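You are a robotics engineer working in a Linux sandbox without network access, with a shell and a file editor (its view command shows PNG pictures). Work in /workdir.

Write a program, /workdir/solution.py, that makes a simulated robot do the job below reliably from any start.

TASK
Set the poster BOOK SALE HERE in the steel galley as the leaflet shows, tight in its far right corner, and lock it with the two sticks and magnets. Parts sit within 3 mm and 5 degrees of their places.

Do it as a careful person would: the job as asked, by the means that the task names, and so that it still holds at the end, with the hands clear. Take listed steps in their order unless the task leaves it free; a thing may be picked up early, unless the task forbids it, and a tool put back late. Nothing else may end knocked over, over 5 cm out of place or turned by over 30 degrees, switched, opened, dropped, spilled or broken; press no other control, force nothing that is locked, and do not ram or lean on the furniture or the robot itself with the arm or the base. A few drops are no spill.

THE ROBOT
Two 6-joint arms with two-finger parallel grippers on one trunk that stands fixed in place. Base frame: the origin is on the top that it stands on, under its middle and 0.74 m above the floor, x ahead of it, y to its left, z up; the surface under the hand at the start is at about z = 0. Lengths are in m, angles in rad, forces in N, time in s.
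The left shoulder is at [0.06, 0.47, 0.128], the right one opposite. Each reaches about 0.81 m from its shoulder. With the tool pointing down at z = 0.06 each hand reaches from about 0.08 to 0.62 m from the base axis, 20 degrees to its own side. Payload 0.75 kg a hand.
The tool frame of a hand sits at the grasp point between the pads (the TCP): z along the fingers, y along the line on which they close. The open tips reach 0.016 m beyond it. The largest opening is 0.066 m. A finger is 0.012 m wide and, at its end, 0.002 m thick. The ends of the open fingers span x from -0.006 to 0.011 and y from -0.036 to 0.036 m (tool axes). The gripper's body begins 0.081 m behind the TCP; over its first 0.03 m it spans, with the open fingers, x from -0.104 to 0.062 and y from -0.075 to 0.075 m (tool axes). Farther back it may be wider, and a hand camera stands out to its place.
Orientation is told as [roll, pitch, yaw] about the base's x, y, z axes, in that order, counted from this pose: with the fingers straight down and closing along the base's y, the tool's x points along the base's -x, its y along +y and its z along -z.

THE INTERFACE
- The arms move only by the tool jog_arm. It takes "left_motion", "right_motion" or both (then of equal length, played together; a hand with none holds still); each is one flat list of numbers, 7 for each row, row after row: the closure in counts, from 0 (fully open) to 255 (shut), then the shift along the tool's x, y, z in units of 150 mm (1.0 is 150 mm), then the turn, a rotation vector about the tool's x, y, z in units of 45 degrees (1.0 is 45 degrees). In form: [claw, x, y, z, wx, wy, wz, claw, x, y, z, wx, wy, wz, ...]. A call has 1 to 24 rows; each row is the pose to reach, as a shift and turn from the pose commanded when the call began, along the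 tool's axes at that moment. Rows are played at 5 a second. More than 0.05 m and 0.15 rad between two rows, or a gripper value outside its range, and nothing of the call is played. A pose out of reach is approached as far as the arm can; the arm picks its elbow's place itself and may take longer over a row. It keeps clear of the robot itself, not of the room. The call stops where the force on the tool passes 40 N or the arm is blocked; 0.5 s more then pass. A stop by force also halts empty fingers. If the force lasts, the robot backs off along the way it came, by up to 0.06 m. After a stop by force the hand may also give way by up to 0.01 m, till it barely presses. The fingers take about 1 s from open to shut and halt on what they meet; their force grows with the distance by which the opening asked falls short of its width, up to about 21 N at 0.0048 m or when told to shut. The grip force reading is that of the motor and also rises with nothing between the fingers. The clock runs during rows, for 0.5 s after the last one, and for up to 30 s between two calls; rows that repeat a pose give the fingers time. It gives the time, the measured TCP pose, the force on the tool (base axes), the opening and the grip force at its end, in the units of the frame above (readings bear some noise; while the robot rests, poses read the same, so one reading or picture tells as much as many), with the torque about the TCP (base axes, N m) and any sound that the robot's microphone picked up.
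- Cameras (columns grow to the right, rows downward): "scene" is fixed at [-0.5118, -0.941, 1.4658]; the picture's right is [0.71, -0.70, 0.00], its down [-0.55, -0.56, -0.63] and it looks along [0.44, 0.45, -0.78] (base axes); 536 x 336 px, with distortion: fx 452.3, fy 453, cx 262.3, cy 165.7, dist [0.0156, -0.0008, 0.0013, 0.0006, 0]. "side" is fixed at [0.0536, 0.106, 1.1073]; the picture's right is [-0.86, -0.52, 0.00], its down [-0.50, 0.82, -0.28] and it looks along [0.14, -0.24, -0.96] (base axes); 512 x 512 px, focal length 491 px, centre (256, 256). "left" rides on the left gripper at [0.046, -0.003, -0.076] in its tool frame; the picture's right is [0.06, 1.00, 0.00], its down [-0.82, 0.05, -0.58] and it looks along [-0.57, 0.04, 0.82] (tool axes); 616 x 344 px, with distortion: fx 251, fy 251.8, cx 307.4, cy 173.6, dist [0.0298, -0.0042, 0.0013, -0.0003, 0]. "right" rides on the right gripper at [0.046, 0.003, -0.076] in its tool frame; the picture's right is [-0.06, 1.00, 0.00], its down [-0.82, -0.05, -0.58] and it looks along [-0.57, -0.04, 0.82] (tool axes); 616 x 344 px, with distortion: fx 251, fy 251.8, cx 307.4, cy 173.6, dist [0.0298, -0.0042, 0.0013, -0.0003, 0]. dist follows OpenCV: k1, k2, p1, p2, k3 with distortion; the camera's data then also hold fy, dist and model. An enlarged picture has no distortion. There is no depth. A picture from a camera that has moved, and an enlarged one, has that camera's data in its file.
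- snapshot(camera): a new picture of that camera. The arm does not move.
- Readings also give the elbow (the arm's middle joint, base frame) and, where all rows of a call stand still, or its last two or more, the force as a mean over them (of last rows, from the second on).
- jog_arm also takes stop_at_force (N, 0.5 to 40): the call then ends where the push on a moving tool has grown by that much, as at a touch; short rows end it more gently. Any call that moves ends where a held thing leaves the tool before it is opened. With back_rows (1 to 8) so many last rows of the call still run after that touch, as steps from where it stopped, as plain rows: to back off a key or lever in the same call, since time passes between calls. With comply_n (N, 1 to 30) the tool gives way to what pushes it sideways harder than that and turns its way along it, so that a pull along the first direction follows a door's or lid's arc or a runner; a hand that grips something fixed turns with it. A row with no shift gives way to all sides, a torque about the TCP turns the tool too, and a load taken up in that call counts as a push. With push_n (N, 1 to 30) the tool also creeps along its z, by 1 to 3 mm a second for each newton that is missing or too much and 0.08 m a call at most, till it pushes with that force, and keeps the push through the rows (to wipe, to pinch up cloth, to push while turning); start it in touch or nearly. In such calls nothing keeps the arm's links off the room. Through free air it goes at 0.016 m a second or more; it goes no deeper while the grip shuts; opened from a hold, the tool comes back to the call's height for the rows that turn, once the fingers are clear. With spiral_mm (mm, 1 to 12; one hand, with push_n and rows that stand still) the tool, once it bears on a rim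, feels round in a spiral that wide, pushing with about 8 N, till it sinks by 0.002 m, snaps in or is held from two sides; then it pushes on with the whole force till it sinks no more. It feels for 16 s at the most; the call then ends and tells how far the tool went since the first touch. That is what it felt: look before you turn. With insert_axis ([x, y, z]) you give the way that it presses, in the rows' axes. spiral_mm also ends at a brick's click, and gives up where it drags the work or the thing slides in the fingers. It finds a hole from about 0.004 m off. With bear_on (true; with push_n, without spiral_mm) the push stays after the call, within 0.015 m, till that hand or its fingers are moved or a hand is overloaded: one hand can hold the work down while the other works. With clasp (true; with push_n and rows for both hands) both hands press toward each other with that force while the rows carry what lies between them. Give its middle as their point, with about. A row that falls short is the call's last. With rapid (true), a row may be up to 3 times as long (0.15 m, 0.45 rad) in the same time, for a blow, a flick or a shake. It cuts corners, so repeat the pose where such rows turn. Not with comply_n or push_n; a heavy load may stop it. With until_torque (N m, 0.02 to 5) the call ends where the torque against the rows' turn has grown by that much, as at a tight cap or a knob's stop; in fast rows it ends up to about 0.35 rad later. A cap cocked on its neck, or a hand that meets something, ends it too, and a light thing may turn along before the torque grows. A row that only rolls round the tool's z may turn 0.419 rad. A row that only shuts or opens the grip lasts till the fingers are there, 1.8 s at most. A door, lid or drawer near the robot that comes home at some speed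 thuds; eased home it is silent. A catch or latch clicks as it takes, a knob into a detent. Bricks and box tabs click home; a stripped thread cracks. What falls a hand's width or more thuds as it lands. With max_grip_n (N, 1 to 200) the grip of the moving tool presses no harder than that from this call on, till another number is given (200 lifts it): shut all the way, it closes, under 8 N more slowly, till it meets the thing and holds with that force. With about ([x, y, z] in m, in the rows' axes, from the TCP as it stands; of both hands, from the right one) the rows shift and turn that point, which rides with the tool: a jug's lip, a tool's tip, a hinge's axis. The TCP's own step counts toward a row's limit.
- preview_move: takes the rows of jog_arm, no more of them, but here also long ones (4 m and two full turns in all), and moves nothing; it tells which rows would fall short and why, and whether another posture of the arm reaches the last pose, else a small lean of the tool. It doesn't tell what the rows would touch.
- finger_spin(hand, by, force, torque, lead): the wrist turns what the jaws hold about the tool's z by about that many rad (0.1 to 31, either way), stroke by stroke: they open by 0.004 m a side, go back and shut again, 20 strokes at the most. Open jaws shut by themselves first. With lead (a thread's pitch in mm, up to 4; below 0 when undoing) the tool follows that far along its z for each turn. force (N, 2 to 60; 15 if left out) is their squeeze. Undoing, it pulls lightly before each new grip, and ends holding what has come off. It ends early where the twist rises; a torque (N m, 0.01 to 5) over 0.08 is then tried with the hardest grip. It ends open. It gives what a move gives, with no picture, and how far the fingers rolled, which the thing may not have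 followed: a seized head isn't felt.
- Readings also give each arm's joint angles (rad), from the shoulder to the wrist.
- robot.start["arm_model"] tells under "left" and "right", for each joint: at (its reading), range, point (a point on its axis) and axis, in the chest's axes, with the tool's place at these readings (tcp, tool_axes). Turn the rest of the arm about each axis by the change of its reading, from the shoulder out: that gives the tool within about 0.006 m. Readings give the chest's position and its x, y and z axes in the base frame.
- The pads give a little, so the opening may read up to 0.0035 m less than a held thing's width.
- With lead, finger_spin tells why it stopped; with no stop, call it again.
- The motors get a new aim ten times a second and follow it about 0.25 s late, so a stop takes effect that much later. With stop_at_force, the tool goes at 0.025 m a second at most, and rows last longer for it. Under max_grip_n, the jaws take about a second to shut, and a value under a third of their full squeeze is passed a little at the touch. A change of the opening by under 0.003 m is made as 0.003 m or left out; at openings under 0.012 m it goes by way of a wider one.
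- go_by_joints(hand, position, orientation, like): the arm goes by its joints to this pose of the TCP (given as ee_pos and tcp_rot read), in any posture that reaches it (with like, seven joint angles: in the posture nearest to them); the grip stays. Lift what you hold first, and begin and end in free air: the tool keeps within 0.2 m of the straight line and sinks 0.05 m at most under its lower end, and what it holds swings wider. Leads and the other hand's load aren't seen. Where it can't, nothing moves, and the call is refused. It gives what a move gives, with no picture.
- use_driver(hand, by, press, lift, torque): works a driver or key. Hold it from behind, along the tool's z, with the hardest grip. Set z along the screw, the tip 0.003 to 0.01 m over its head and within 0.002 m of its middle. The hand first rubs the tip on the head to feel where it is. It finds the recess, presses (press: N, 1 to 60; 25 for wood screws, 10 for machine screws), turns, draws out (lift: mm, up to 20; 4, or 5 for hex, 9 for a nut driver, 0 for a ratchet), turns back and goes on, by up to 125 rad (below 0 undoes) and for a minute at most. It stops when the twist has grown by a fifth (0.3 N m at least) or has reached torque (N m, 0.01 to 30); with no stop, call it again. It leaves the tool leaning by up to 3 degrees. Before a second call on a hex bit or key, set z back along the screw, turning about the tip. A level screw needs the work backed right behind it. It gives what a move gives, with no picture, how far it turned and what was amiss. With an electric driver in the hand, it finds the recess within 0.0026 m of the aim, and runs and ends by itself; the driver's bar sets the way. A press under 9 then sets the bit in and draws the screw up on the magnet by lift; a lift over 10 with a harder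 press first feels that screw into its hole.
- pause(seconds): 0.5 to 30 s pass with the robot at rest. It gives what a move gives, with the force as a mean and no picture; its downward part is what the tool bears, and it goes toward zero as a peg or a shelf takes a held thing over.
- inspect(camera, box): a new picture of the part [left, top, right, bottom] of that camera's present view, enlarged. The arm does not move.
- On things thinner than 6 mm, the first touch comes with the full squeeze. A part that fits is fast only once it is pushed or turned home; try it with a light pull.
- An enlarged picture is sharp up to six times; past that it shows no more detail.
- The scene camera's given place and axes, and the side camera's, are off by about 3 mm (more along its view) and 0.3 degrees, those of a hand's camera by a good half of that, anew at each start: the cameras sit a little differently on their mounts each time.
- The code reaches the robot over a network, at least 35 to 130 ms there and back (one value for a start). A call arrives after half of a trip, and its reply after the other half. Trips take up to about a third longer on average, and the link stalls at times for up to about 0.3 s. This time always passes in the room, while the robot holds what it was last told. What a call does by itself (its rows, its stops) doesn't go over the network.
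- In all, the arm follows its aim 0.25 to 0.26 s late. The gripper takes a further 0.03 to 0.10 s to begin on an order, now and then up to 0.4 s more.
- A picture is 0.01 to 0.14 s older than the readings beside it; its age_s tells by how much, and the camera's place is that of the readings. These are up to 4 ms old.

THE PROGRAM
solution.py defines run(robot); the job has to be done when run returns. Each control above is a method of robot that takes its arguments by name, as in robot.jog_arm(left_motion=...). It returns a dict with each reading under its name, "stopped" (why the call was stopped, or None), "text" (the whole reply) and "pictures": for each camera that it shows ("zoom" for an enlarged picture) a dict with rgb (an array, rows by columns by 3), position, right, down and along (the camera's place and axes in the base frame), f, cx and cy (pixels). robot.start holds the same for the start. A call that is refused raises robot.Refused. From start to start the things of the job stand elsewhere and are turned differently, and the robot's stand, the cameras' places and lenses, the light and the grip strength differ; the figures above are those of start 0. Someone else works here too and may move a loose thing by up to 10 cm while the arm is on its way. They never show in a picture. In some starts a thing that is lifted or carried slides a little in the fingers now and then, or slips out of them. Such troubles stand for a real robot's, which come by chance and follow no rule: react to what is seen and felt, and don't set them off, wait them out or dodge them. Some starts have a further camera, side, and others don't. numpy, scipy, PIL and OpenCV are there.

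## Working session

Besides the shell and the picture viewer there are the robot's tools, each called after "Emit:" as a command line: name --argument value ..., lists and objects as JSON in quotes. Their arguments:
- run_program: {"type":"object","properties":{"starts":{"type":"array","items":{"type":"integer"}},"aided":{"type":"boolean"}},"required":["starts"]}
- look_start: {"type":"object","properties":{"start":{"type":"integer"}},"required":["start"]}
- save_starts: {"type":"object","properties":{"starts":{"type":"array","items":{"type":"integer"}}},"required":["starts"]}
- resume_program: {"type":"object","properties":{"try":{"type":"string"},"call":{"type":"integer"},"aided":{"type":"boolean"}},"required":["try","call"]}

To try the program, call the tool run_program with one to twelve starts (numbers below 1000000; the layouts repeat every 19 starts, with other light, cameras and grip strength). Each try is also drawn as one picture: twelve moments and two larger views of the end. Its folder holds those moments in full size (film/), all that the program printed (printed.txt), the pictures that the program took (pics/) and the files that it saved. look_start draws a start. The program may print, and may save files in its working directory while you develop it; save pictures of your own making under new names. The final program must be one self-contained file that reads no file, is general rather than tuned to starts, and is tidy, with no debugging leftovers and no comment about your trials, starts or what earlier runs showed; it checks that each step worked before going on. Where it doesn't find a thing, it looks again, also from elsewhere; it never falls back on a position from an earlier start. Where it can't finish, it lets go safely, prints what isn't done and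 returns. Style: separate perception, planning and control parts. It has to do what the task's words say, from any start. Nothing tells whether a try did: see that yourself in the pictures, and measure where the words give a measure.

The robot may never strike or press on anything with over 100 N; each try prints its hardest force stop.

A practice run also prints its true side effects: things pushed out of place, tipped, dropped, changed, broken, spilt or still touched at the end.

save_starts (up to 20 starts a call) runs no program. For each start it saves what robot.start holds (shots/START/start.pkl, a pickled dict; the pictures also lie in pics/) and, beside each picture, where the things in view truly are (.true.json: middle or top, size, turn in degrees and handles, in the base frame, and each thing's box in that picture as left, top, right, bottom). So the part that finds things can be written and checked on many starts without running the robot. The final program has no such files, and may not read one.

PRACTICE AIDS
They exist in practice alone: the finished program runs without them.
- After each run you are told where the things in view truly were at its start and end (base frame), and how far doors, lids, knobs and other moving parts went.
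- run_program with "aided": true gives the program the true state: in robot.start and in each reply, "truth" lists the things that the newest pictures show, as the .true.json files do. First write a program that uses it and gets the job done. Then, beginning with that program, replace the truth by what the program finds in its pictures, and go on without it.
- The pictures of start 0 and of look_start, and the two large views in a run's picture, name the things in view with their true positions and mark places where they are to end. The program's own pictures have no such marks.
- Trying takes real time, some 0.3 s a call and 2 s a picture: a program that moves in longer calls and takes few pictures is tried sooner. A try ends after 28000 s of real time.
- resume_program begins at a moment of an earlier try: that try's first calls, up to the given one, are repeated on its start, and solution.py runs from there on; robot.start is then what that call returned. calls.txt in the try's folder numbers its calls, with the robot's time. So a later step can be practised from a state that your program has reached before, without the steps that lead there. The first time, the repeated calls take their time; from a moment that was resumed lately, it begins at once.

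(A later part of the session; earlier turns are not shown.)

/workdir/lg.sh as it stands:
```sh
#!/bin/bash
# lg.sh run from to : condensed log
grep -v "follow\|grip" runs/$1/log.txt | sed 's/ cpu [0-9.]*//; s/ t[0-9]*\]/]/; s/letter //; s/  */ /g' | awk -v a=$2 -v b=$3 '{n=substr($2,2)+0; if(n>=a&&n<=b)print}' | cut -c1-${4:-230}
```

View /workdir/runs/011_start0/film.png

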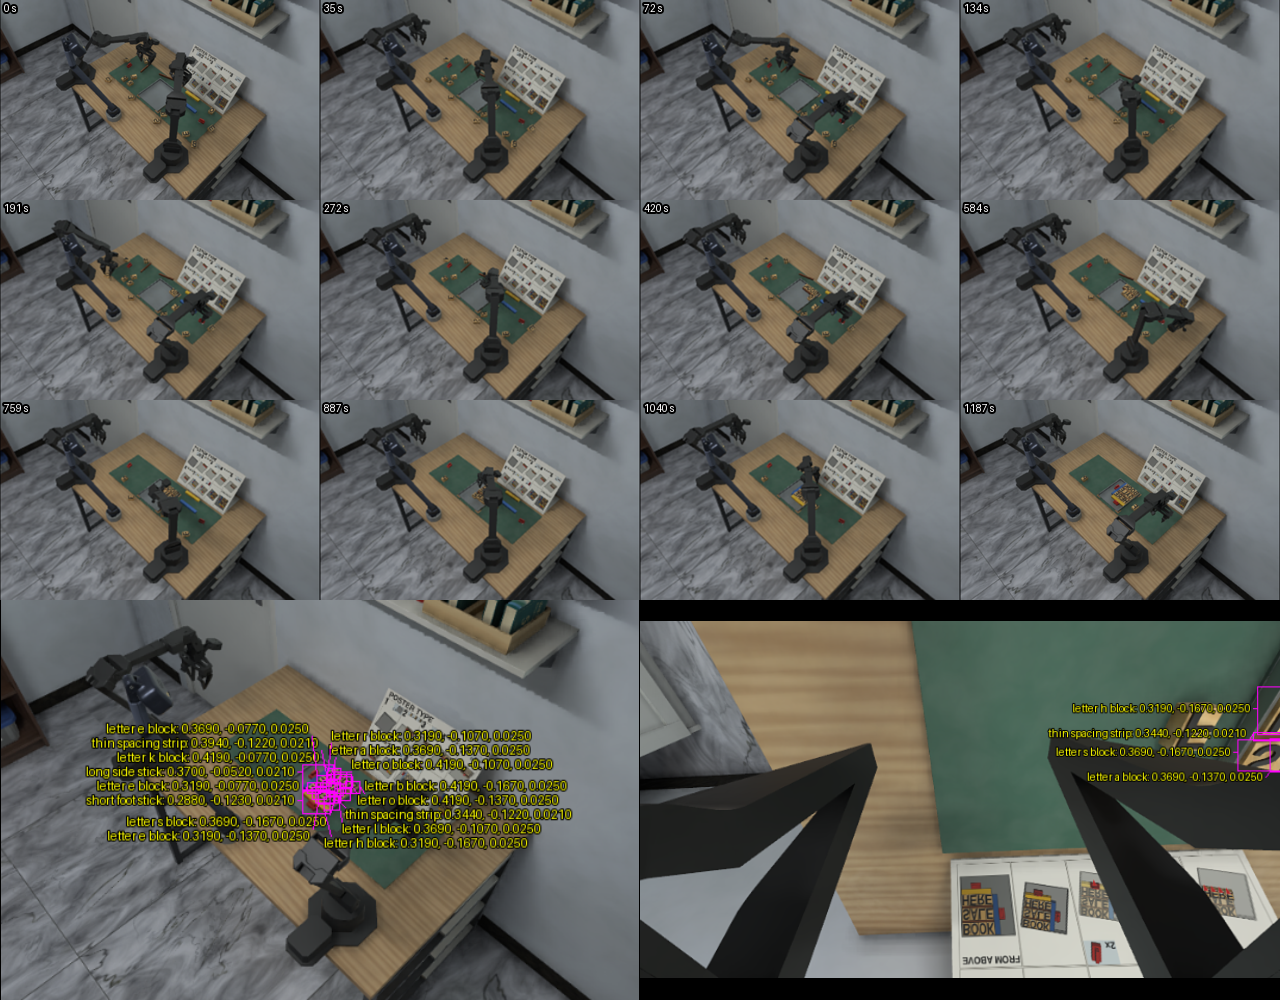

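```bash
cd /workdir && ./lg.sh 011_start0 27 200 170 | cut -c1-170
```

```text
[60 p28] galley [ 432.9 -184. 13. ] E(170 29 12 y-133 t0 s0.79 b0.0) strip(444 174 16 y8 t4 s0.93 b1.4) magnet(366 275 23 y-171 t0 s0.94 b0.0) K(249 131 21 y-93 t0 s0.94 
[60 p28] plan 1 (B) of BOOK FETCH right cost 0.8 B(205 -517 19 y-49 t17 s0.94 b0.0) w 42 gap 65 lean -0
[63 p29] look r fix [-1. 0.7 -0.2] 0.1 |
[63 p29] plan 1 (B) of BOOK FETCH right cost 0.1 B(206 -518 19 y-50 t17 s0.95 b0.0) w 42 gap 65 lean -0
[69 p30] look r fix [-0.3 2.5 0. ] 0.2 load [ 0.4 -0. 0.3] [-0.2 0.1 -0. ] s0.90 |
[76 p31] look r fix [-0.1 2.2 -0.2] 0.0 | B -10.5 -0.2 -0.2 s0.86;
[76 p31] plan 1 (B) of BOOK PUSH right cost 1.8 [ 1. -0. 0.] gap 0 lean 26 ['B']
[78 p32] look r fix [-1.6 -0.5 -1.9] 0.2 | B -10.4 -0.1 -0.1 s0.85;
[78 p32] plan 1 (B) of BOOK PUSH right cost 1.0 [ 1. -0. 0.] gap 0 lean 26 ['B']
[85 p33] look r fix [-1.2 -0.6 -1.4] 0.3 | B 0.8 0.4 0.1 s0.88;
[85 p33] plan 2 (O) of BOOK FETCH right cost 0.8 O(479 -435 21 y-83 t0 s0.86 b0.0) w 42 gap 66 lean -0
[87 p34] look r fix [ 0.8 0.5 -0.3] 0.2 | B 0.8 0.4 0.1 s0.88;
[87 p34] plan 2 (O) of BOOK FETCH right cost 0.0 O(480 -436 20 y-83 t0 s0.98 b0.0) w 42 gap 66 lean -0
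[93 p35] look r fix [-0. 2. 0.] 0.2 load [ 1.6 -0. -0.2] [-0.4 -0.4 -0.1] s0.88 | B 0.6 0.5 0.0 s0.78;
[100 p36] look r fix [-0.3 2.2 -0.4] 0.1 | B -0.1 -0.3 0.0 s0.91; O -11.2 -0.2 -0.3 s0.94;
[100 p36] plan 2 (O) of BOOK PUSH right cost 0.8 [ 1. -0. 0.] gap 16 lean 26 ['O']
[102 p37] look r fix [-1.5 -0.5 -1.8] 0.1 | B -0.1 -0.3 0.2 s0.84; O -11.0 -0.2 -0.3 s0.92;
[102 p37] plan 2 (O) of BOOK PUSH right cost 0.0 [ 1. -0. 0.] gap 16 lean 26 ['O']
[108 p38] look r fix [-1.7 -0.2 -1.4] 0.3 | B 0.6 -0.2 0.3 s0.74; O 0.7 0.3 -0.0 s0.94;
[108 p38] plan 3 (O) of BOOK RELAY left cost 4.9 O(159 275 11 y19 t0 s0.84 b0.0) w 42 gap 66 lean -14
[111 p39] look l fix [-0.3 -1.2 0.8] 0.3 | B 0.6 -0.2 0.3 s0.74; O 0.7 0.3 -0.0 s0.94;
[111 p39] plan 3 (O) of BOOK RELAY left cost 4.2 O(159 275 11 y20 t0 s0.93 b0.0) w 42 gap 66 lean -14
[117 p40] look l fix [ 0.8 -1.2 0.5] 0.2 load [-0.1 0.1 -0.8] [-0.4 0.4 -0.5] s0.91 | B 0.6 -0.2 0.3 s0.74; O 0.7 0.3 -0.0 s0.94;
[124 p41] look l fix [ 0.4 -0.8 0.3] 0.3 | B 0.6 -0.2 0.3 s0.74; O 0.7 0.3 -0.0 s0.94;
[124 p41] plan 3 (O) of BOOK FETCH right cost 0.8 O(279 -59 25 y90 t0 s0.94 b0.0) w 42 gap 66 lean -0
[127 p42] look r fix [-0.1 -0.9 -0.8] 0.2 | B 0.6 -0.2 0.3 s0.74; O 0.7 0.3 -0.0 s0.94;
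[127 p42] plan 3 (O) of BOOK FETCH right cost 0.0 O(279 -59 25 y90 t0 s0.95 b0.0) w 42 gap 66 lean -0
[134 p43] look r fix [-0.1 2.1 0. ] 0.1 load [ 0.1 -0. -0.3] [-0.5 -0.3 -0.1] s0.86 | B 0.1 -0.4 0.3 s0.95; O 0.7 0.3 -0.0 s0.94;
[142 p44] look r fix [-0.2 2.1 -0.2] 0.1 | B -0.3 -0.6 0.1 s0.90; O -0.4 -0.5 -0.2 s0.93; O -11.5 -0.4 0.1 s0.95;
[142 p44] plan 3 (O) of BOOK PUSH right cost 0.8 [ 1. -0. 0.] gap 16 lean 26 ['O']
[144 p45] look r fix [-1.5 -0.5 -1.5] 0.1 | B -0.3 -0.6 0.3 s0.63; O -0.3 -0.4 -0.2 s0.86; O -11.3 -0.3 0.1 s0.91;
[144 p45] plan 3 (O) of BOOK PUSH right cost 0.0 [ 1. -0. 0.] gap 16 lean 26 ['O']
[151 p46] look r fix [-1.5 -0.2 -1.3] 0.2 | B 0.3 -0.4 0.8 s0.79; O 0.2 -0.1 -0.6 s0.91; O 0.7 0.3 0.1 s0.94;
[151 p46] plan 4 (K) of BOOK FETCH right cost 4.0 K(249 132 21 y-93 t0 s0.80 b0.0) w 42 gap 63 lean -21
[153 p47] look r fix [-0.1 1.5 -0. ] 0.1 | B 0.3 -0.4 0.8 s0.79; O 0.2 -0.1 -0.6 s0.91; O 0.7 0.3 0.1 s0.94;
[153 p47] plan 4 (K) of BOOK FETCH right cost 2.9 K(250 131 21 y-93 t0 s0.98 b0.0) w 42 gap 64 lean -21
[161 p48] look r fix [0.3 1.6 0.2] 0.2 load [ 1.9 -0. -0.3] [-0.1 -0.3 0.4] s0.85 | B -0.2 -0.5 0.5 s0.92; O -0.3 -0.4 -0.3 s0.96; O 0.2 -0.1 -0.1 s0.97;
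[168 p49] look r fix [-0.1 1.9 0.4] 0.2 | O -1.1 -0.3 0.5 s0.95; O -1.3 -0.2 0.4 s0.95; K -14.9 -0.3 0.4 s0.98;
[168 p49] plan 4 (K) of BOOK PUSH right cost 0.8 [ 1. -0. 0.] gap 16 lean 26 ['K']
[170 p50] look r fix [-1.8 -0.4 -1.5] 0.1 | O -1.2 -0.3 0.3 s0.52; O -1.2 -0.1 0.4 s0.85; K -14.8 -0.2 0.5 s0.92;
[170 p50] plan 4 (K) of BOOK PUSH right cost 0.0 [ 1. -0. 0.] gap 16 lean 26 ['K']
[176 p51] look r fix [-1.4 -0.2 -1.2] 0.2 | O -0.7 -0.3 -0.5 s0.84; O -0.8 0.0 0.7 s0.92; K 0.6 0.3 -0.2 s0.87;
[176 p51] plan the strip after BOOK RELAY left cost 5.0 strip(445 174 16 y7 t1 s0.97 b1.4) w 8 gap 32 lean 14
[179 p52] look l fix [-0.2 -2.2 -1.3] 0.1 | O -0.7 -0.3 -0.5 s0.84; O -0.8 0.0 0.7 s0.92; K 0.6 0.3 -0.2 s0.87;
[179 p52] plan the strip after BOOK RELAY left cost 4.3 strip(442 173 17 y8 t3 s0.98 b2.7) w 8 gap 32 lean 14
[185 p53] look l fix [-0.5 -0.6 -0.2] 0.4 load [-2.7 0.1 1.2] [-0. 1. -0.] s0.94 | O -0.7 -0.3 -0.5 s0.84; O -0.8 0.0 0.7 s0.92; K 0.6 0.3 -0.2 s0.87;
[193 p54] look l fix [-0.1 -0.5 0. ] 0.5 | O -0.7 -0.3 -0.5 s0.84; O -0.6 0.0 1.0 s0.80; K 0.7 0.1 -0.8 s0.86;
[193 p54] plan the strip after BOOK FETCH right cost 0.8 strip(310 -29 21 y-0 t0 s0.98 b2.7) w 8 gap 32 lean -0
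[196 p55] look r fix [-1.1 0.2 -0.5] 0.1 | O -0.7 -0.2 -0.4 s0.73; O -0.6 0.0 1.3 s0.85; K 0.7 0.1 -0.7 s0.88;
[196 p55] plan the strip after BOOK FETCH right cost 0.0 strip(310 -29 21 y-0 t0 s0.96 b2.7) w 8 gap 32 lean -0
[205 p56] look r fix [ 0.6 -1.3 -0.2] 0.2 load [ 0.1 -0.1 0.2] [0.2 0.3 0.2] s0.91 | O -0.8 -0.1 -0.4 s0.82; O -0.6 0.0 1.3 s0.85; K 0.7 0.1 -0.7 s0.88;
[212 p57] look r fix [ 0.6 -1.1 -0.6] 0.2 | O -1.0 0.3 0.5 s0.91; K 0.3 0.5 -0.5 s0.87; stri -17.5 -0.7 0.0 s0.97;
[212 p57] plan the strip after BOOK PUSH right cost 0.8 [ 1. -0. 0.] gap 60 lean 26 ['strip']
[214 p58] look r fix [-1.6 -0.7 -1.8] 0.2 | O -1.1 0.2 0.4 s0.84; K 0.5 0.4 -0.2 s0.86; stri -17.5 -0.5 -0.0 s0.81;
[214 p58] plan the strip after BOOK PUSH right cost 0.0 [ 1. -0. 0.] gap 60 lean 26 ['strip']
[220 p59] look r fix [-1.6 -0.6 -1.5] 0.2 | O 0.4 0.3 0.1 s0.94; K 0.5 0.5 -0.1 s0.92; stri -0.1 -0.0 -0.1 s0.81;
[220 p59] plan 1 (S) of SALE FETCH right cost 0.8 S(163 -233 12 y46 t0 s0.86 b0.0) w 42 gap 64 lean -0
[222 p60] look r fix [-1. -1.6 -1.8] 0.3 | O 0.4 0.3 0.1 s0.94; K 0.5 0.5 -0.1 s0.92; stri -0.1 -0.0 -0.1 s0.79;
[222 p60] plan 1 (S) of SALE FETCH right cost 0.0 S(163 -232 12 y46 t0 s0.94 b1.1) w 42 gap 64 lean -0
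[228 p61] look r fix [-0.2 2.3 -0.3] 0.2 load [0.1 0. 0.3] [-0.5 -0.5 -0.1] s0.89 | O 0.4 0.3 0.1 s0.94; K 0.5 0.5 -0.1 s0.92; stri 0.2 -0.1 0.2 s0.54;
[235 p62] look r fix [-0.3 2.1 -0.4] 0.1 | K 0.5 0.5 -0.1 s0.92; stri 0.2 -0.3 0.7 s0.57; S -11.7 -0.2 -0.2 s0.91;
[235 p62] plan 3 (O) of BOOK LOOK right cost 0.7
[237 p63] look r fix [-0.4 1.8 0.1] 0.1 | K 0.0 0.0 -0.1 s0.96; stri -0.3 -0.5 0.0 s0.84; S -11.8 -0.3 -0.2 s0.80;
[237 p63] plan 1 (S) of SALE PUSH right cost 1.8 [ 1. -0. 0.] gap 0 lean 26 ['S']
[239 p64] look r fix [-2. -0.9 -2.4] 0.2 | K 0.0 0.0 -0.1 s0.96; stri -0.3 -0.4 0.0 s0.81; S -11.8 -0.2 0.0 s0.92;
[239 p64] plan 1 (S) of SALE PUSH right cost 1.0 [ 1. -0. 0.] gap 0 lean 26 ['S']
[247 p65] look r fix [-2.1 -0.6 -2.3] 0.2 | K 0.0 0.0 -0.1 s0.96; stri -0.1 0.0 -0.2 s0.77; S 0.3 0.2 0.3 s0.86;
[247 p65] plan 2 (A) of SALE RELAY left cost 4.9 A(392 339 18 y-168 t21 s0.88 b0.0) w 42 gap 66 lean -14
[250 p66] look l fix [-0.9 -1.1 -2. ] 0.3 | K 0.0 0.0 -0.1 s0.96; stri -0.1 0.0 -0.2 s0.77; S 0.3 0.2 0.3 s0.86;
[250 p66] plan 2 (A) of SALE RELAY left cost 4.2 A(392 340 18 y-168 t20 s0.93 b0.0) w 42 gap 66 lean -14
[256 p67] look l fix [ 0.8 -0.9 0.6] 0.2 load [-0.3 0.1 -0.4] [-0.8 0. -0.7] s0.87 | K 0.4 0.0 -0.2 s0.96; stri 0.1 0.0 -0.2 s0.82; S 0.3 0.2 0.3 s0.86;
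[267 p68] look l fix [ 0.4 -1. 0.4] 0.2 | K 0.5 0.1 -0.1 s0.96; stri 0.1 0.1 -0.2 s0.87; S 0.3 0.2 0.3 s0.86;
[267 p68] plan 2 (A) of SALE FETCH right cost 0.8 A(279 -60 25 y-90 t0 s0.92 b0.0) w 42 gap 66 lean -0
[270 p69] look r fix [-0.6 2.1 -0.7] 0.1 | K 0.4 0.1 -0.2 s0.81; stri 0.1 0.1 -0.2 s0.87; S 0.3 0.0 0.3 s0.91;
[270 p69] plan 2 (A) of SALE FETCH right cost 0.0 A(279 -60 25 y-90 t0 s0.95 b0.0) w 42 gap 66 lean -0
[276 p70] look r fix [ 0.2 2. -0.4] 0.3 load [ 2.3 0. -0.5] [-0.2 -0.4 0.1] s0.88 | K 0.4 0.1 -0.2 s0.81; stri 0.1 0.1 -0.2 s0.87; S 0.3 0.0 0.3 s0.91;
[283 p71] look r fix [ 0.3 2.3 -0.1] 0.3 | stri 1.2 1.0 -0.6 s0.82; S 0.6 -0.4 -0.0 s0.93; A -10.3 -0.0 0.1 s0.93;
[283 p71] plan 4 (K) of BOOK LOOK right cost 0.7
[285 p72] look r fix [-0. 2. 0.] 0.2 | stri 0.4 0.3 0.1 s0.84; S 0.3 -0.5 0.2 s0.89; A -10.6 -0.1 0.2 s0.86;
[285 p72] plan 2 (A) of SALE PUSH right cost 0.8 [ 1. -0. 0.] gap 16 lean 26 ['A']
[287 p73] look r fix [-1.8 -0.9 -2.2] 0.1 | stri 0.4 0.3 0.1 s0.82; S 0.2 -0.4 0.1 s0.75; A -10.6 -0.1 0.2 s0.93;
[287 p73] plan 2 (A) of SALE PUSH right cost 0.0 [ 1. -0. 0.] gap 16 lean 26 ['A']
[294 p74] look r fix [-1.5 -1.2 -2.2] 0.1 | stri 0.3 0.3 -0.1 s0.87; S 0.2 -0.4 -0.9 s0.73; A 0.7 -0.2 0.0 s0.91;
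[294 p74] plan the strip after BOOK LOOK right cost 0.3
[296 p75] look r fix [ 0.5 -0.8 0.2] 0.3 | stri 0.4 0.1 0.2 s0.92; S 0.2 -0.3 -0.5 s0.95; A 0.4 -0.1 -0.0 s0.95;
[296 p75] plan 3 (L) of SALE FETCH left cost 3.6 L(311 161 21 y-116 t0 s0.80 b0.0) w 42 gap 58 lean -28
[299 p76] look l fix [-0.2 -1.8 -0.3] 0.3 GONE L(311 161 21 y-116 t0 s0.00 b0.0) | stri 0.4 0.1 0.2 s0.92; S 0.2 -0.3 -0.5 s0.95; A 0.4 -0.1 -0.0 s0.95;
[301 p77] look l fix [-0.6 -1.4 -0.1] 0.2 | stri 0.4 0.1 0.2 s0.92; S 0.2 -0.3 -0.5 s0.95; A 0.4 -0.1 -0.0 s0.95;
[303 p78] look l fix [-0.5 -0.1 0.1] 0.1 NEW L(254 122 21 y-113 t2 s0.89 b0.0) | stri 0.4 0.1 0.3 s0.91; S 0.2 -0.3 -0.5 s0.95; A 0.4 -0.1 -0.0 s0.95;
[303 p78] plan 3 (L) of SALE FETCH left cost 3.6 L(254 122 21 y-113 t2 s0.89 b0.0) w 42 gap 61 lean -28
[305 p79] look l fix [-0.4 -1.6 0.2] 0.3 | stri 0.4 0.1 0.3 s0.91; S 0.2 -0.3 -0.5 s0.95; A 0.4 -0.1 -0.0 s0.95;
[305 p79] plan 3 (L) of SALE FETCH left cost 2.9 L(254 122 21 y-113 t0 s0.98 b0.0) w 42 gap 63 lean -28
[313 p80] look l fix [ 0. -0.8 -0.6] 0.2 load [ 0.6 0.1 -0.7] [-0.2 -0.2 -0.1] s0.92 | stri 0.9 0.1 0.2 s0.75; S 0.2 -0.3 -0.3 s0.89; A 0.4 -0.2 -0.0 s0.90;
[324 p81] look l fix [ 0. -0.1 -0.7] 0.3 | S 0.0 0.1 0.1 s0.86; A 0.2 0.2 -0.0 s0.92; L -16.9 0.3 -0.1 s0.98;
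[324 p81] plan 4 (K) of BOOK LOOK right cost 0.7
[328 p82] look r fix [ 1.4 1.3 -0.4] 0.2 | S 0.0 0.1 0.1 s0.86; A 0.2 0.1 0.0 s0.79; L -17.0 0.3 0.1 s0.85;
[328 p82] plan 3 (L) of SALE PUSH right cost 0.8 [ 1. -0. 0.] gap 16 lean 26 ['L']
[331 p83] look r fix [-1.8 -0.7 -2.1] 0.2 | S 0.0 0.1 0.2 s0.45; A 0.2 0.0 0.1 s0.80; L -16.9 0.1 0.2 s0.92;
[331 p83] plan 3 (L) of SALE PUSH right cost 0.0 [ 1. -0. 0.] gap 16 lean 26 ['L']
[337 p84] look r fix [-1.5 -0.9 -1.9] 0.3 | S 0.4 -0.4 -0.7 s0.79; A 0.7 -0.4 0.3 s0.85; L 0.6 -0.2 0.3 s0.92;
[337 p84] plan 4 (E) of SALE FETCH right cost 0.8 E(372 -518 17 y85 t26 s0.86 b0.0) w 42 gap 66 lean -0
[339 p85] look r fix [ 0.6 -1.2 0. ] 0.2 | S 0.4 -0.4 -0.7 s0.79; A 0.7 -0.4 0.3 s0.85; L 0.6 -0.2 0.3 s0.92;
[339 p85] plan 4 (E) of SALE FETCH right cost 0.0 E(372 -518 18 y85 t25 s0.97 b0.0) w 42 gap 66 lean -0
[346 p86] look r fix [-0.4 2. -0.2] 0.2 load [ 0.9 -0. 0.3] [-0.2 -0.8 -0.4] s0.86 | S 0.3 -0.5 -0.2 s0.94; A 0.4 -0.5 0.3 s0.97; L 0.6 -0.2 0.3 s0.92;
[353 p87] look r fix [-0.1 2.4 -0. ] 0.1 | A 0.2 -0.4 0.5 s0.94; L 0.0 -0.5 0.2 s0.92; E -11.2 -0.1 0.2 s0.91;
[353 p87] plan 4 (E) of SALE PUSH right cost 0.8 [ 1. -0. 0.] gap 16 lean 26 ['E']
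[355 p88] look r fix [-1.9 -0.7 -1.8] 0.2 | A 0.2 -0.3 0.4 s0.48; L 0.1 -0.5 0.2 s0.85; E -11.1 -0.2 0.2 s0.89;
[355 p88] plan 4 (E) of SALE PUSH right cost 0.0 [ 1. -0. 0.] gap 16 lean 26 ['E']
[361 p89] look r fix [-1.6 -0.5 -1.7] 0.2 | A 0.6 0.1 1.7 s0.82; L 0.5 -0.3 0.2 s0.88; E 0.9 0.1 -0.1 s0.82;
[361 p89] plan the strip after BOOK LOOK right cost 0.7
[363 p90] look r fix [-0.1 1.5 -0. ] 0.2 | A 0.3 -0.3 0.3 s0.88; L 0.2 -0.4 0.1 s0.81; E 0.7 0.1 -0.2 s0.81;
[363 p90] plan the strip after SALE FETCH left cost 4.5 strip(486 -2 14 y108 t1 s0.74 b0.9) w 8 gap 32 lean 21
[366 p91] look l fix [-2.1 -0.1 -1.2] 0.4 | A 0.3 -0.3 0.3 s0.88; L 0.2 -0.4 0.1 s0.81; E 0.7 0.1 -0.2 s0.81;
[366 p91] plan the strip after SALE FETCH left cost 3.9 strip(486 -2 17 y108 t1 s0.94 b2.1) w 8 gap 32 lean 21
[375 p92] look l fix [-0.7 0.8 -0.6] 0.4 load [-0.4 0.1 0.5] [ 0.1 -0.6 0. ] s0.89 | A 0.3 -0.3 0.3 s0.88; L 0.1 -0.4 0.1 s0.88; E 0.4 -0.0 -0.2 s0.89;
[384 p93] look l fix [-0.7 0.8 -1. ] 0.3 | L -0.1 -0.5 -0.3 s0.93; E 0.1 0.0 -0.1 s0.89; stri -19.6 -0.1 0.0 s0.97;
[384 p93] plan the strip after SALE PUSH right cost 0.8 [ 1. -0. 0.] gap 60 lean 26 ['strip']
[387 p94] look r fix [-2. -0.9 -1.9] 0.1 | L -0.1 -0.3 -0.0 s0.86; E 0.2 0.0 -0.2 s0.77; stri -19.6 -0.3 -0.1 s0.86;
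[387 p94] plan the strip after SALE PUSH right cost 0.0 [ 1. -0. 0.] gap 60 lean 26 ['strip']
[393 p95] look r fix [-1.6 -0.8 -2.1] 0.2 | L 0.6 -0.3 0.0 s0.92; E 0.7 -0.1 -0.1 s0.72; stri 0.1 -0.4 -0.1 s0.77;
[393 p95] plan 1 (H) of HERE RELAY left cost 5.7 H(492 226 20 y149 t1 s0.94 b0.0) w 42 gap 66 lean -7
[396 p96] look l fix [-0.6 -0.9 -2.1] 0.1 | L 0.6 -0.3 0.0 s0.92; E 0.7 -0.1 -0.1 s0.72; stri 0.1 -0.4 -0.1 s0.77;
[396 p96] plan 1 (H) of HERE RELAY left cost 4.9 H(492 225 20 y149 t1 s0.98 b0.2) w 42 gap 66 lean -7
[402 p97] look l fix [ 0.7 -0.8 0.3] 0.2 load [ 0.1 0.1 -0.7] [-0. -0. -0.2] s0.84 | L 0.5 -0.3 0.0 s0.99; E 0.6 -0.1 -0.1 s0.97; stri 0.3 -0.4 -0.1 s0.99;
[409 p98] look l fix [ 0.8 -0.8 -0.1] 0.2 | L 0.5 -0.2 -0.0 s0.98; E 0.6 -0.1 -0.1 s0.98; stri 0.3 -0.3 -0.1 s0.95;
[409 p98] plan 1 (H) of HERE FETCH right cost 0.8 H(278 -60 25 y-90 t0 s0.90 b0.2) w 42 gap 66 lean -0
[412 p99] look r fix [-0.7 2.4 -0.6] 0.1 | L 0.5 -0.2 -0.0 s0.98; E 0.5 -0.0 -0.1 s0.89; stri 0.3 -0.2 0.1 s0.66;
[412 p99] plan 1 (H) of HERE FETCH right cost 0.0 H(278 -60 25 y-90 t0 s0.89 b0.2) w 42 gap 66 lean -0
[418 p100] look r fix [-0.6 1.5 -0.6] 0.4 load [ 2.2 0. -0.1] [-0.1 -0.3 -0. ] s0.94 | L 0.5 -0.2 -0.0 s0.98; E 0.5 -0.0 -0.1 s0.89; stri 0.3 -0.2 0.1 s0.66;
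[425 p101] look r fix [-0.8 2. -0.8] 0.2 | E 0.5 -0.0 -0.1 s0.89; stri -0.0 -0.3 0.6 s0.57; H -10.3 -0.3 -0.0 s0.88;
[425 p101] plan 3 (L) of SALE LOOK right cost 0.3
[428 p102] look r fix [ 0.2 -0.7 0.3] 0.2 | E 0.2 0.1 -0.1 s0.97; stri -0.1 -0.2 0.1 s0.93; H -10.3 -0.4 0.0 s0.96;
[428 p102] plan 1 (H) of HERE PUSH right cost 1.8 [ 1. -0. 0.] gap 0 lean 26 ['H']
[430 p103] look r fix [-2.3 -0.7 -2.7] 0.2 | E 0.2 0.1 -0.1 s0.97; stri -0.2 -0.2 0.0 s0.74; H -10.3 -0.2 0.1 s0.90;
[430 p103] plan 1 (H) of HERE PUSH right cost 1.0 [ 1. -0. 0.] gap 0 lean 26 ['H']
[436 p104] look r fix [-2.4 -0.8 -2.6] 0.2 | E 0.2 0.1 -0.1 s0.97; stri -0.6 -0.1 -0.2 s0.75; H -0.2 0.5 0.5 s0.82;
[436 p104] plan 2 (E) of HERE FETCH right cost 0.8 E(169 28 11 y-133 t0 s0.85 b0.0) w 42 gap 64 lean -0
[439 p105] look r fix [ 0.7 1.4 -0.9] 0.2 | E 0.2 0.1 -0.1 s0.97; stri -0.6 -0.1 -0.2 s0.75; H -0.2 0.5 0.5 s0.82;
[439 p105] plan 2 (E) of HERE FETCH right cost 0.0 E(169 29 12 y-133 t0 s0.89 b0.0) w 42 gap 63 lean -0
[447 p106] look r fix [-0.7 1.9 -0.8] 0.2 load [ 2.7 0. -0.6] [-0.3 -0.1 0. ] s0.90 | E 0.2 0.1 -0.1 s0.97; stri 0.0 -0.2 0.7 s0.58; H -0.2 0.5 0.5 s0.82;
[454 p107] look r fix [-0.8 1.8 -1. ] 0.2 | stri 0.2 -0.2 0.8 s0.65; H -0.4 -0.4 -0.1 s0.95; E -10.6 -0.1 0.0 s0.93;
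[454 p107] plan 4 (E) of SALE LOOK right cost 0.7
[456 p108] look r fix [-0.3 1.4 0.2] 0.3 | stri -0.2 -0.2 0.2 s0.86; H -0.3 -0.4 -0.1 s0.94; E -10.5 -0.1 0.0 s0.88;
[456 p108] plan 2 (E) of HERE PUSH right cost 0.8 [ 1. -0. 0.] gap 16 lean 26 ['E']
[458 p109] look r fix [-2.1 -0.8 -2.4] 0.2 | stri -0.2 -0.2 0.2 s0.80; H -0.4 -0.4 -0.1 s0.78; E -10.5 -0.1 0.1 s0.86;
[458 p109] plan 2 (E) of HERE PUSH right cost 0.0 [ 1. -0. 0.] gap 16 lean 26 ['E']
[464 p110] look r fix [-2.2 -1. -2.3] 0.2 | stri -0.4 -0.2 -0.1 s0.88; H -0.5 -0.3 -0.2 s0.67; E 0.1 -0.1 0.1 s0.78;
[464 p110] plan the strip after SALE LOOK right cost 0.7
[466 p111] look r fix [ 0.1 -0.5 0.3] 0.2 | stri 0.0 -0.1 -0.1 s0.95; H -0.4 -0.3 -0.1 s0.99; E 0.1 -0.1 0.1 s0.88;
[466 p111] plan 3 (R) of HERE FETCH right cost 0.8 R(229 -233 20 y49 t1 s0.96 b0.0) w 42 gap 63 lean -0
[468 p112] look r fix [-1.5 -0.8 -1.8] 0.2 | stri 0.2 -0.8 0.4 s0.78; H -0.4 -0.1 -0.1 s0.93; E 0.1 0.0 0.1 s0.94;
[468 p112] plan 3 (R) of HERE FETCH right cost 0.1 R(229 -232 21 y49 t0 s0.96 b0.0) w 42 gap 62 lean -0
[474 p113] look r fix [-0.6 2.1 -0.6] 0.2 load [0.1 0. 0.3] [-0.2 -0.1 0. ] s0.86 | stri 0.5 -0.4 0.4 s0.64; H -0.4 -0.3 -0.1 s0.89; E 0.1 0.0 0.1 s0.94;
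[481 p114] look r fix [-0.9 1.8 -0.9] 0.1 | H -0.5 -0.5 0.1 s0.91; E -0.3 -0.5 0.2 s0.92; R -10.4 -0.4 0.2 s0.90;
[481 p114] plan 3 (R) of HERE PUSH right cost 0.8 [ 1. -0. 0.] gap 16 lean 26 ['R']
[483 p115] look r fix [-2.4 -0.9 -2.1] 0.2 | H -0.5 -0.5 0.2 s0.54; E -0.2 -0.4 0.2 s0.73; R -10.4 -0.3 0.2 s0.87;
[483 p115] plan 3 (R) of HERE PUSH right cost 0.0 [ 1. -0. 0.] gap 16 lean 26 ['R']
[489 p116] look r fix [-2.1 -0.9 -2.1] 0.2 | H -0.2 -0.5 0.4 s0.75; E 0.1 -0.2 -0.4 s0.74; R 0.4 -0.1 0.1 s0.81;
[489 p116] plan 4 (E) of HERE FETCH right cost 0.9 E(221 -434 22 y-125 t0 s0.83 b0.0) w 42 gap 66 lean -7
[491 p117] look r fix [-1.5 -1.5 0.1] 0.2 | H -0.2 -0.5 0.4 s0.75; E 0.1 -0.2 -0.4 s0.74; R 0.4 -0.1 0.1 s0.81;
[491 p117] plan 4 (E) of HERE FETCH right cost 0.1 E(222 -435 22 y-124 t0 s0.96 b0.0) w 42 gap 66 lean -7
[499 p118] look r fix [-0.1 -0.9 -0.6] 0.3 load [ 0.2 -0.1 0.4] [0.8 0. 0.2] s0.88 | H -0.2 -0.5 0.4 s0.75; E 0.1 -0.2 -0.4 s0.74; R 0.1 0.0 0.2 s0.93;
[506 p119] look r fix [-0.2 -0.6 -0.8] 0.2 | E 0.1 -0.2 -0.4 s0.74; R -0.1 0.1 0.1 s0.89; E -12.0 0.2 0.1 s0.98;
[506 p119] plan 2 (A) of SALE LOOK right cost 0.7
[509 p120] look r fix [-0.7 2.2 0. ] 0.2 NEW E(375 -163 25 y-69 t0 s0.28 b0.0) | E 0.0 -0.1 0.1 s0.83; R 0.0 -0.0 0.2 s0.77; E -12.0 0.2 0.1 s0.98;
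[509 p120] plan 4 (E) of HERE PUSH right cost 0.8 [ 1. -0. 0.] gap 16 lean 26 ['E']
[511 p121] look r fix [-2.1 -0.5 -2. ] 0.2 | E 0.0 0.0 0.2 s0.54; R 0.0 -0.1 0.2 s0.75; E -11.8 0.0 0.2 s0.86;
[511 p121] plan 4 (E) of HERE PUSH right cost 0.0 [ 1. -0. 0.] gap 16 lean 26 ['E']
[517 p122] look r fix [-1.7 -0.9 -1.9] 0.3 | E 0.2 -0.5 0.8 s0.75; R 0.4 -0.4 0.3 s0.77; E 0.7 0.3 0.1 s0.82;
[517 p122] plan the strip after SALE LOOK right cost 0.7
[519 p123] look r fix [ 0.2 -0.6 0.3] 0.3 GONE E(375 -163 25 y-69 t0 s0.27 b0.0) | E 0.1 -0.3 0.4 s0.85; R 0.2 -0.2 0.2 s0.86; E 0.2 0.4 0.0 s0.84;
[521 p124] look r fix [-1.3 1. -0. ] 0.2 | E 0.1 -0.3 0.4 s0.85; R 0.2 -0.2 0.2 s0.86; E 0.2 0.4 0.0 s0.84;
[523 p125] look r fix [-0.1 -0.3 0.3] 0.2 | E 0.1 -0.3 0.4 s0.84; R 0.2 -0.2 0.2 s0.91; E 0.2 0.4 -0.0 s0.85;
[525 p126] look r fix [-2. 0.5 -0.6] 0.2 | E 0.0 -0.2 0.3 s0.92; R 0.2 -0.2 0.2 s0.91; E 0.2 0.4 -0.0 s0.92;
[527 p127] look r fix [-0.3 -0.2 0.3] 0.2 | E 0.1 -0.2 0.3 s0.91; R 0.2 -0.2 0.1 s0.90; E 0.2 0.4 -0.0 s0.85;
[529 p128] look r fix [-1.4 1.4 1.4] 0.2 | E 0.1 -0.2 0.3 s0.91; R 0.2 -0.2 0.1 s0.90; E 0.2 0.4 -0.0 s0.85;
[531 p129] look r fix [-0.2 0.6 0.3] 0.2 | E 0.1 -0.2 0.3 s0.91; R 0.2 -0.2 0.1 s0.90; E 0.2 0.4 -0.0 s0.85;
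[531 p129] plan the foot stick FETCH right cost 0.8 foot stick(486 -260 17 y91 t0 s0.97 b1.7) w 20 gap 44 lean -0
[533 p130] look r fix [ 0.2 -0.1 0.9] 0.2 | E 0.1 -0.2 0.3 s0.91; R 0.2 -0.2 0.1 s0.90; E 0.2 0.4 -0.0 s0.85;
[533 p130] plan the foot stick FETCH right cost 0.0 foot stick(485 -260 17 y91 t0 s0.98 b3.0) w 20 gap 44 lean -0
[540 p131] look r fix [-0.1 -1.3 -1.1] 0.3 load [-0.1 -0.3 -0.1] [0.2 0.2 0.5] s0.94 | E -0.0 -0.2 0.3 s0.82; R 0.2 -0.2 0.1 s0.90; E 0.2 0.4 -0.0 s0.85;
[549 p132] look r fix [-0.2 -1.1 -1. ] 0.3 | R 0.0 0.1 0.1 s0.86; E 0.2 0.9 -0.5 s0.96; foot -17.5 0.1 0.1 s0.97;
[549 p132] plan the foot stick PUSH right cost 0.8 [ 1. -0. 0.] gap 60 lean 26 ['foot stick']
[551 p133] look r fix [-1.8 -1.1 -2.5] 0.2 | R 0.1 0.0 -0.0 s0.72; E 0.3 0.7 -0.6 s0.78; foot -17.5 0.1 0.0 s0.49;
[551 p133] plan the foot stick PUSH right cost 0.1 [ 1. -0. 0.] gap 60 lean 26 ['foot stick']
[557 p134] look r fix [-2. -1.2 -2.4] 0.3 | R 0.3 -0.4 -0.1 s0.80; E 0.7 0.1 -0.6 s0.75; foot 0.1 -0.2 -0.1 s0.55;
[557 p134] plan the foot stick LOOK right cost 0.7
[559 p135] look r fix [-1.1 1.6 -0.4] 0.1 | R 0.2 -0.3 -0.0 s0.92; E 0.7 0.1 -0.6 s0.75; foot 0.2 -0.1 0.0 s0.91;
[559 p135] plan the side stick FETCH right cost 0.8 side stick(398 -298 17 y-91 t0 s0.74 b2.2) w 20 gap 44 lean -0
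[561 p136] look r fix [-0.6 2.3 0.2] 0.1 | R 0.2 -0.3 -0.0 s0.92; E 0.7 0.1 -0.6 s0.75; foot 0.2 -0.1 0.0 s0.91;
[561 p136] plan the side stick FETCH right cost 0.0 side stick(398 -299 17 y-90 t0 s0.92 b2.2) w 20 gap 44 lean -0
[567 p137] look r fix [-1.6 0.6 -0.4] 0.3 load [ 3.4 -0.1 -0.3] [-0. -0.4 0.1] s0.96 | R 0.2 -0.2 -0.1 s0.86; E 0.3 0.4 -0.0 s0.94; foot 0.4 0.0 0.0 s0.92;
[574 p138] look r fix [-1.7 0.6 -0.5] 0.2 | E 0.1 0.4 -0.0 s0.91; foot 0.4 0.0 0.0 s0.92; side 0.3 15.5 0.3 s0.95;
[574 p138] plan the foot stick LOOK right cost 0.7
[576 p139] look r fix [-0.2 -0.7 -0.4] 0.2 | E 0.1 0.5 0.0 s0.95; foot 0.3 0.0 0.0 s0.95; side -0.0 15.5 0.3 s0.92;
[576 p139] plan the side stick PUSH left cost 0.8 [-0. -1. 0.] gap 60 lean 26 ['side stick']
[579 p140] look l fix [-1.5 0.7 -0.9] 0.4 | E 0.1 0.4 0.0 s0.89; foot 0.3 -0.0 0.0 s0.88; side 0.1 15.4 0.3 s0.90;
[579 p140] plan the side stick PUSH left cost 0.1 [-0. -1. 0.] gap 60 lean 26 ['side stick']
[585 p141] look l fix [-1.5 1.5 -0.9] 0.4 | E -0.1 0.2 0.0 s0.92; foot 0.4 0.1 0.5 s0.87; side 0.2 0.8 0.2 s0.87;
[585 p141] plan the foot stick LOOK left cost 0.7
[588 p142] look l fix [ 0.1 -0.2 -0.3] 0.2 | E -0.1 0.1 0.1 s0.96; foot 0.1 0.0 0.1 s0.96; side 0.0 0.6 0.2 s0.75;
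[588 p142] plan 1 (B) of BOOK LOOK right cost 0.7
[588 p142] plan 1 (B) of BOOK LOOK right cost 0.7
[591 p143] look r fix [-0.4 -0.6 0.3] 0.4 | E -0.1 0.1 0.1 s0.96; foot 0.1 -0.7 0.2 s1.00; side 0.1 -0.2 -0.1 s0.98;
[591 p143] plan 2 (E) of HERE LOOK right cost 0.7
[594 p144] look r fix [-0.9 1.4 -0.8] 0.1 | E -0.1 0.1 0.1 s0.96; foot -0.3 -0.9 0.1 s0.85; side 0.1 -0.2 -0.1 s0.98;
[594 p144] plan 4 (E) of HERE LOOK right cost 0.3
[597 p145] look r fix [-0.4 -0.9 0.2] 0.4 | E -0.3 -0.3 -0.0 s0.96; foot -0.4 -0.6 0.1 s0.93; side -0.3 -0.1 -0.2 s0.86;
[597 p145] plan the foot magnet FETCH right cost 0.8 magnet(369 -444 23 y-77 t0 s0.82 b0.0) w 8 gap 32 lean -0
[600 p146] look r fix [-0.4 0.2 -0.1] 0.1 | E -0.3 -0.3 -0.0 s0.96; foot -0.4 -0.6 0.1 s0.93; side -0.3 -0.1 -0.2 s0.86;
[600 p146] plan the foot magnet FETCH right cost 0.0 magnet(370 -443 23 y-77 t0 s0.75 b0.0) w 8 gap 32 lean -0
[608 p147] look r fix [-0.5 -1.5 -1.6] 0.2 load [ 0.8 -0. -0.1] [-0.1 26.7 -1.4] s0.79 | E -0.3 -0.3 -0.0 s0.96; foot -0.0 -0.6 0.1 s0.60; side -0.3 -0.1 -0.2 s0.86;
[610 p148] look r fix [-0.6 -1.6 -3.2] 0.2 load [-2.7 0.2 3.2] [ 0.2 -2. 1. ] s0.68 | E -0.3 -0.3 -0.1 s0.93; foot 0.0 -0.6 0.0 s0.47; side -0.3 -0.1 -0.2 s0.86;
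[618 p149] look r fix [-0.4 -1. -2.6] 0.3 | foot 0.8 -0.3 -0.1 s0.74; side -0.3 -0.2 -0.1 s0.96; magn -0.9 -2.9 -0.9 s0.77;
[618 p149] plan 1 (H) of HERE LOOK right cost 0.7
[620 p150] look r fix [-0.4 -0.8 0.1] 0.2 | foot 0.0 0.1 -0.1 s0.88; side -0.3 -0.2 -0.1 s0.99; magn -0.9 -3.4 -0.6 s0.67;
[620 p150] plan the foot magnet FETCH right cost 2.7 magnet(259 -128 27 y89 t0 s0.67 b0.0) w 8 gap 16 lean -0
[622 p151] look r fix [-0.4 -0.9 -1.5] 0.2 | foot 0.2 0.1 -0.1 s0.73; side -0.3 -0.2 -0.0 s0.94; magn -0.8 -3.7 -0.7 s0.65;
[622 p151] plan the foot magnet FETCH right cost 2.1 magnet(259 -128 27 y89 t0 s0.65 b0.0) w 8 gap 16 lean -0
[628 p152] look r fix [-0.3 -0.9 -1.3] 0.2 load [0.2 0. 0.8] [-0.1 5.9 -0.6] s0.64 | E -0.1 0.2 0.1 s0.96; foot 0.3 0.1 -0.1 s0.58; side -0.3 -0.2 -0.0 s0.94;
[636 p153] look r fix [-0.3 -0.5 -1.7] 0.2 | foot 0.4 0.3 -0.5 s0.75; side -0.3 -0.2 -0.1 s0.90; magn 0.1 -1.8 0.2 s0.71;
[636 p153] plan the side magnet FETCH left cost 2.4 magnet(366 278 23 y-172 t0 s0.81 b0.0) w 8 gap 32 lean -28
[640 p154] look l fix [ 0.4 0. -1. ] 0.1 | foot 0.4 0.3 -0.5 s0.75; side -0.3 -0.2 -0.1 s0.90; magn 0.1 -1.8 0.2 s0.71;
[640 p154] plan the side magnet FETCH left cost 1.7 magnet(366 277 23 y-172 t0 s0.91 b0.0) w 8 gap 32 lean -28
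[646 p155] look l fix [ 0.4 1. -0.1] 0.2 load [ 1.7 0.2 -0.2] [-0.2 0.7 -0.3] s0.93 | foot 0.4 0.3 -0.5 s0.75; side -0.2 -0.4 0.2 s0.64; magn 0.1 -1.8 0.2 s0.71;
[654 p156] look l fix [ 0.2 1.6 -0.5] 0.2 | side 0.1 -0.3 -0.1 s0.82; magn -0.3 -2.3 0.3 s0.73; magn -1.6 0.0 0.1 s0.83;
[654 p156] plan 1 (B) of BOOK LOOK right cost 0.7
[654 p156] plan 1 (B) of BOOK LOOK right cost 0.7
[658 p157] look r fix [-0.6 3. -0.5] 0.2 | side 0.1 -0.3 -0.1 s0.82; magn -2.2 -1.7 0.7 s0.63; magn -1.6 0.0 0.1 s0.83;
[658 p157] plan 3 (O) of BOOK LOOK right cost 0.7
[661 p158] look r fix [ 0.8 1.6 -0.3] 0.2 GONE foot stick(282 -65 21 y90 t0 s0.34 b3.0) | side 0.5 -0.5 0.5 s0.91; magn -2.4 -2.4 0.7 s0.59; magn -1.6 0.0 0.1 s0.83;
[664 p159] look r fix [-2.6 1.2 0.1] 0.2 NEW foot stick(281 -124 23 y-90 t3 s0.89 b0.0) | side 0.1 -0.6 0.1 s0.98; magn -0.6 -2.9 0.2 s0.78; magn -0.7 0.2 0.1 s0.86;
[664 p159] plan the foot magnet FETCH right cost 5.3 magnet(259 -127 27 y90 t0 s0.78 b0.0) w 8 gap 15 lean -0
[666 p160] look r fix [-0.7 -0.5 -1.7] 0.2 | side 0.1 -0.6 0.1 s0.92; magn -0.1 -2.4 0.3 s0.72; magn -0.7 0.2 0.1 s0.86;
[666 p160] plan None None
[666 p160] RECOVER None
```

```bash
cd /workdir && cat > ev.sh <<'E'
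#!/bin/bash
# ev.sh run [from to] : only unusual events
grep -v "follow\|grip" runs/$1/log.txt | sed 's/ cpu [0-9.]*//; s/letter //; s/  */ /g' | awk -v a=${2:-0} -v b=${3:-9999} '{n=substr($2,2)+0; if(n>=a&&n<=b)print}' | grep "GONE\|NEW\|RECOVER\|None" | sed 's/fix \[[^]]*\] [0-9.]* //; s/|.*//' | cut -c1-${4:-260}
E
chmod +x ev.sh; for s in 2 3 4; do echo == $s; ./ev.sh 011_start$s | head -30; done; ./lg.sh 011_start2 97 100 200;  ./lg.sh 011_start4 116 120 200
```

```text
== 2
[0 p0 t0] RECOVER None
[352 p90 t645] look r NEW magnet(2539 -856 17 y69 t90 s0.48 b0.0) 
[371 p94 t685] look r NEW magnet(2595 -1010 17 y65 t90 s0.87 b0.0) 
[394 p99 t726] plan the strip after BOOK None
[394 p99 t726] RECOVER None
== 3
[0 p0 t0] RECOVER None
[551 p131 t1014] look r GONE strip(334 -57 21 y96 t0 s0.33 b2.0) 
[557 p134 t1024] look r NEW E(350 -23 24 y-89 t0 s0.73 b0.0) 
[568 p138 t1057] RECOVER "something is in the hand's way"
[596 p145 t1118] look r GONE foot stick(284 -11 21 y90 t0 s0.29 b2.3) 
[599 p146 t1125] look r NEW foot stick(285 -70 21 y-90 t0 s0.88 b0.0) 
[605 p147 t1151] RECOVER "something is in the hand's way"
[623 p152 t1199] look r GONE foot stick(285 -130 21 y-90 t0 s0.35 b0.1) NEW foot stick(284 -69 22 y-89 t3 s0.88 b0.0) 
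[629 p153 t1226] RECOVER "something is in the hand's way"
[638 p155 t1256] RECOVER "something is in the hand's way"
[657 p159 t1308] RECOVER "something is in the hand's way"
[666 p161 t1337] RECOVER "something is in the hand's way"
[684 p165 t1386] RECOVER "something is in the hand's way"
[706 p171 t1444] RECOVER "something is in the hand's way"
[728 p175 t1500] RECOVER "something is in the hand's way"
[741 p178 t1543] RECOVER "something is in the hand's way"
[744 p179 t1546] plan the strip after BOOK None
[744 p179 t1546] RECOVER "something is in the hand's way"
== 4
[0 p0 t0] RECOVER None
[254 p66 t431] look r NEW foot stick(494 -289 17 y-91 t2 s0.92 b0.0) 
[256 p67 t434] look r GONE foot stick(496 -198 17 y89 t0 s0.09 b0.5) 
[476 p118 t857] plan the strip after SALE None
[476 p118 t857] RECOVER None
[381 p97] look r fix [-1.3 -0.2 -2.1] 0.6 | stri -0.1 -0.5 -0.0 s0.00; H -0.1 -0.3 -0.1 s0.85; E -0.1 -0.1 0.0 s0.85;
[381 p97] plan 3 (R) of HERE FETCH right cost 0.6 R(194 -100 18 y129 t14 s0.94 b0.0) w 42 gap 66 lean 14
[387 p98] look r fix [ 0.3 -0.3 -0.3] 0.2 load [ 1. -0.2 0.2] [-0.1 0.3 -0.3] s0.85 | stri -0.1 -0.5 -0.0 s0.00; H -0.1 -0.3 -0.1 s0.85; E -0.0 -0.1 0.1 s0.98;
[394 p99] look r fix [ 0.2 -0.1 -0.6] 0.2 | H -0.1 -0.3 -0.1 s0.85; E -0.3 -0.0 0.0 s0.99; R -13.7 -0.0 -0.1 s0.94;
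[394 p99] plan the strip after BOOK None
[394 p99] RECOVER None
[465 p116] look r fix [1.3 1.3 0.2] 0.2 load [-0.2 -0.1 -0.3] [-0.9 -0.1 -0.3] s0.81 | H -0.4 -0.4 0.1 s0.89; E -0.3 -0.4 -0.1 s0.95; R 0.2 -0.6 0.1 s0.79;
[473 p117] look r fix [ 1.3 1.4 -0.1] 0.3 | E -0.4 -0.5 -0.0 s0.93; R -0.3 -0.8 -0.1 s0.92; E -14.3 -0.4 -0.1 s0.94;
[473 p117] plan 3 (L) of SALE LOOK left cost 0.7
[476 p118] look l fix [-0.5 -1.3 0.5] 0.1 | E -0.1 -0.6 0.1 s0.94; R -0.0 -0.6 -0.0 s0.78; E -14.3 -0.4 0.1 s0.87;
[476 p118] plan the strip after SALE None
[476 p118] RECOVER None
```

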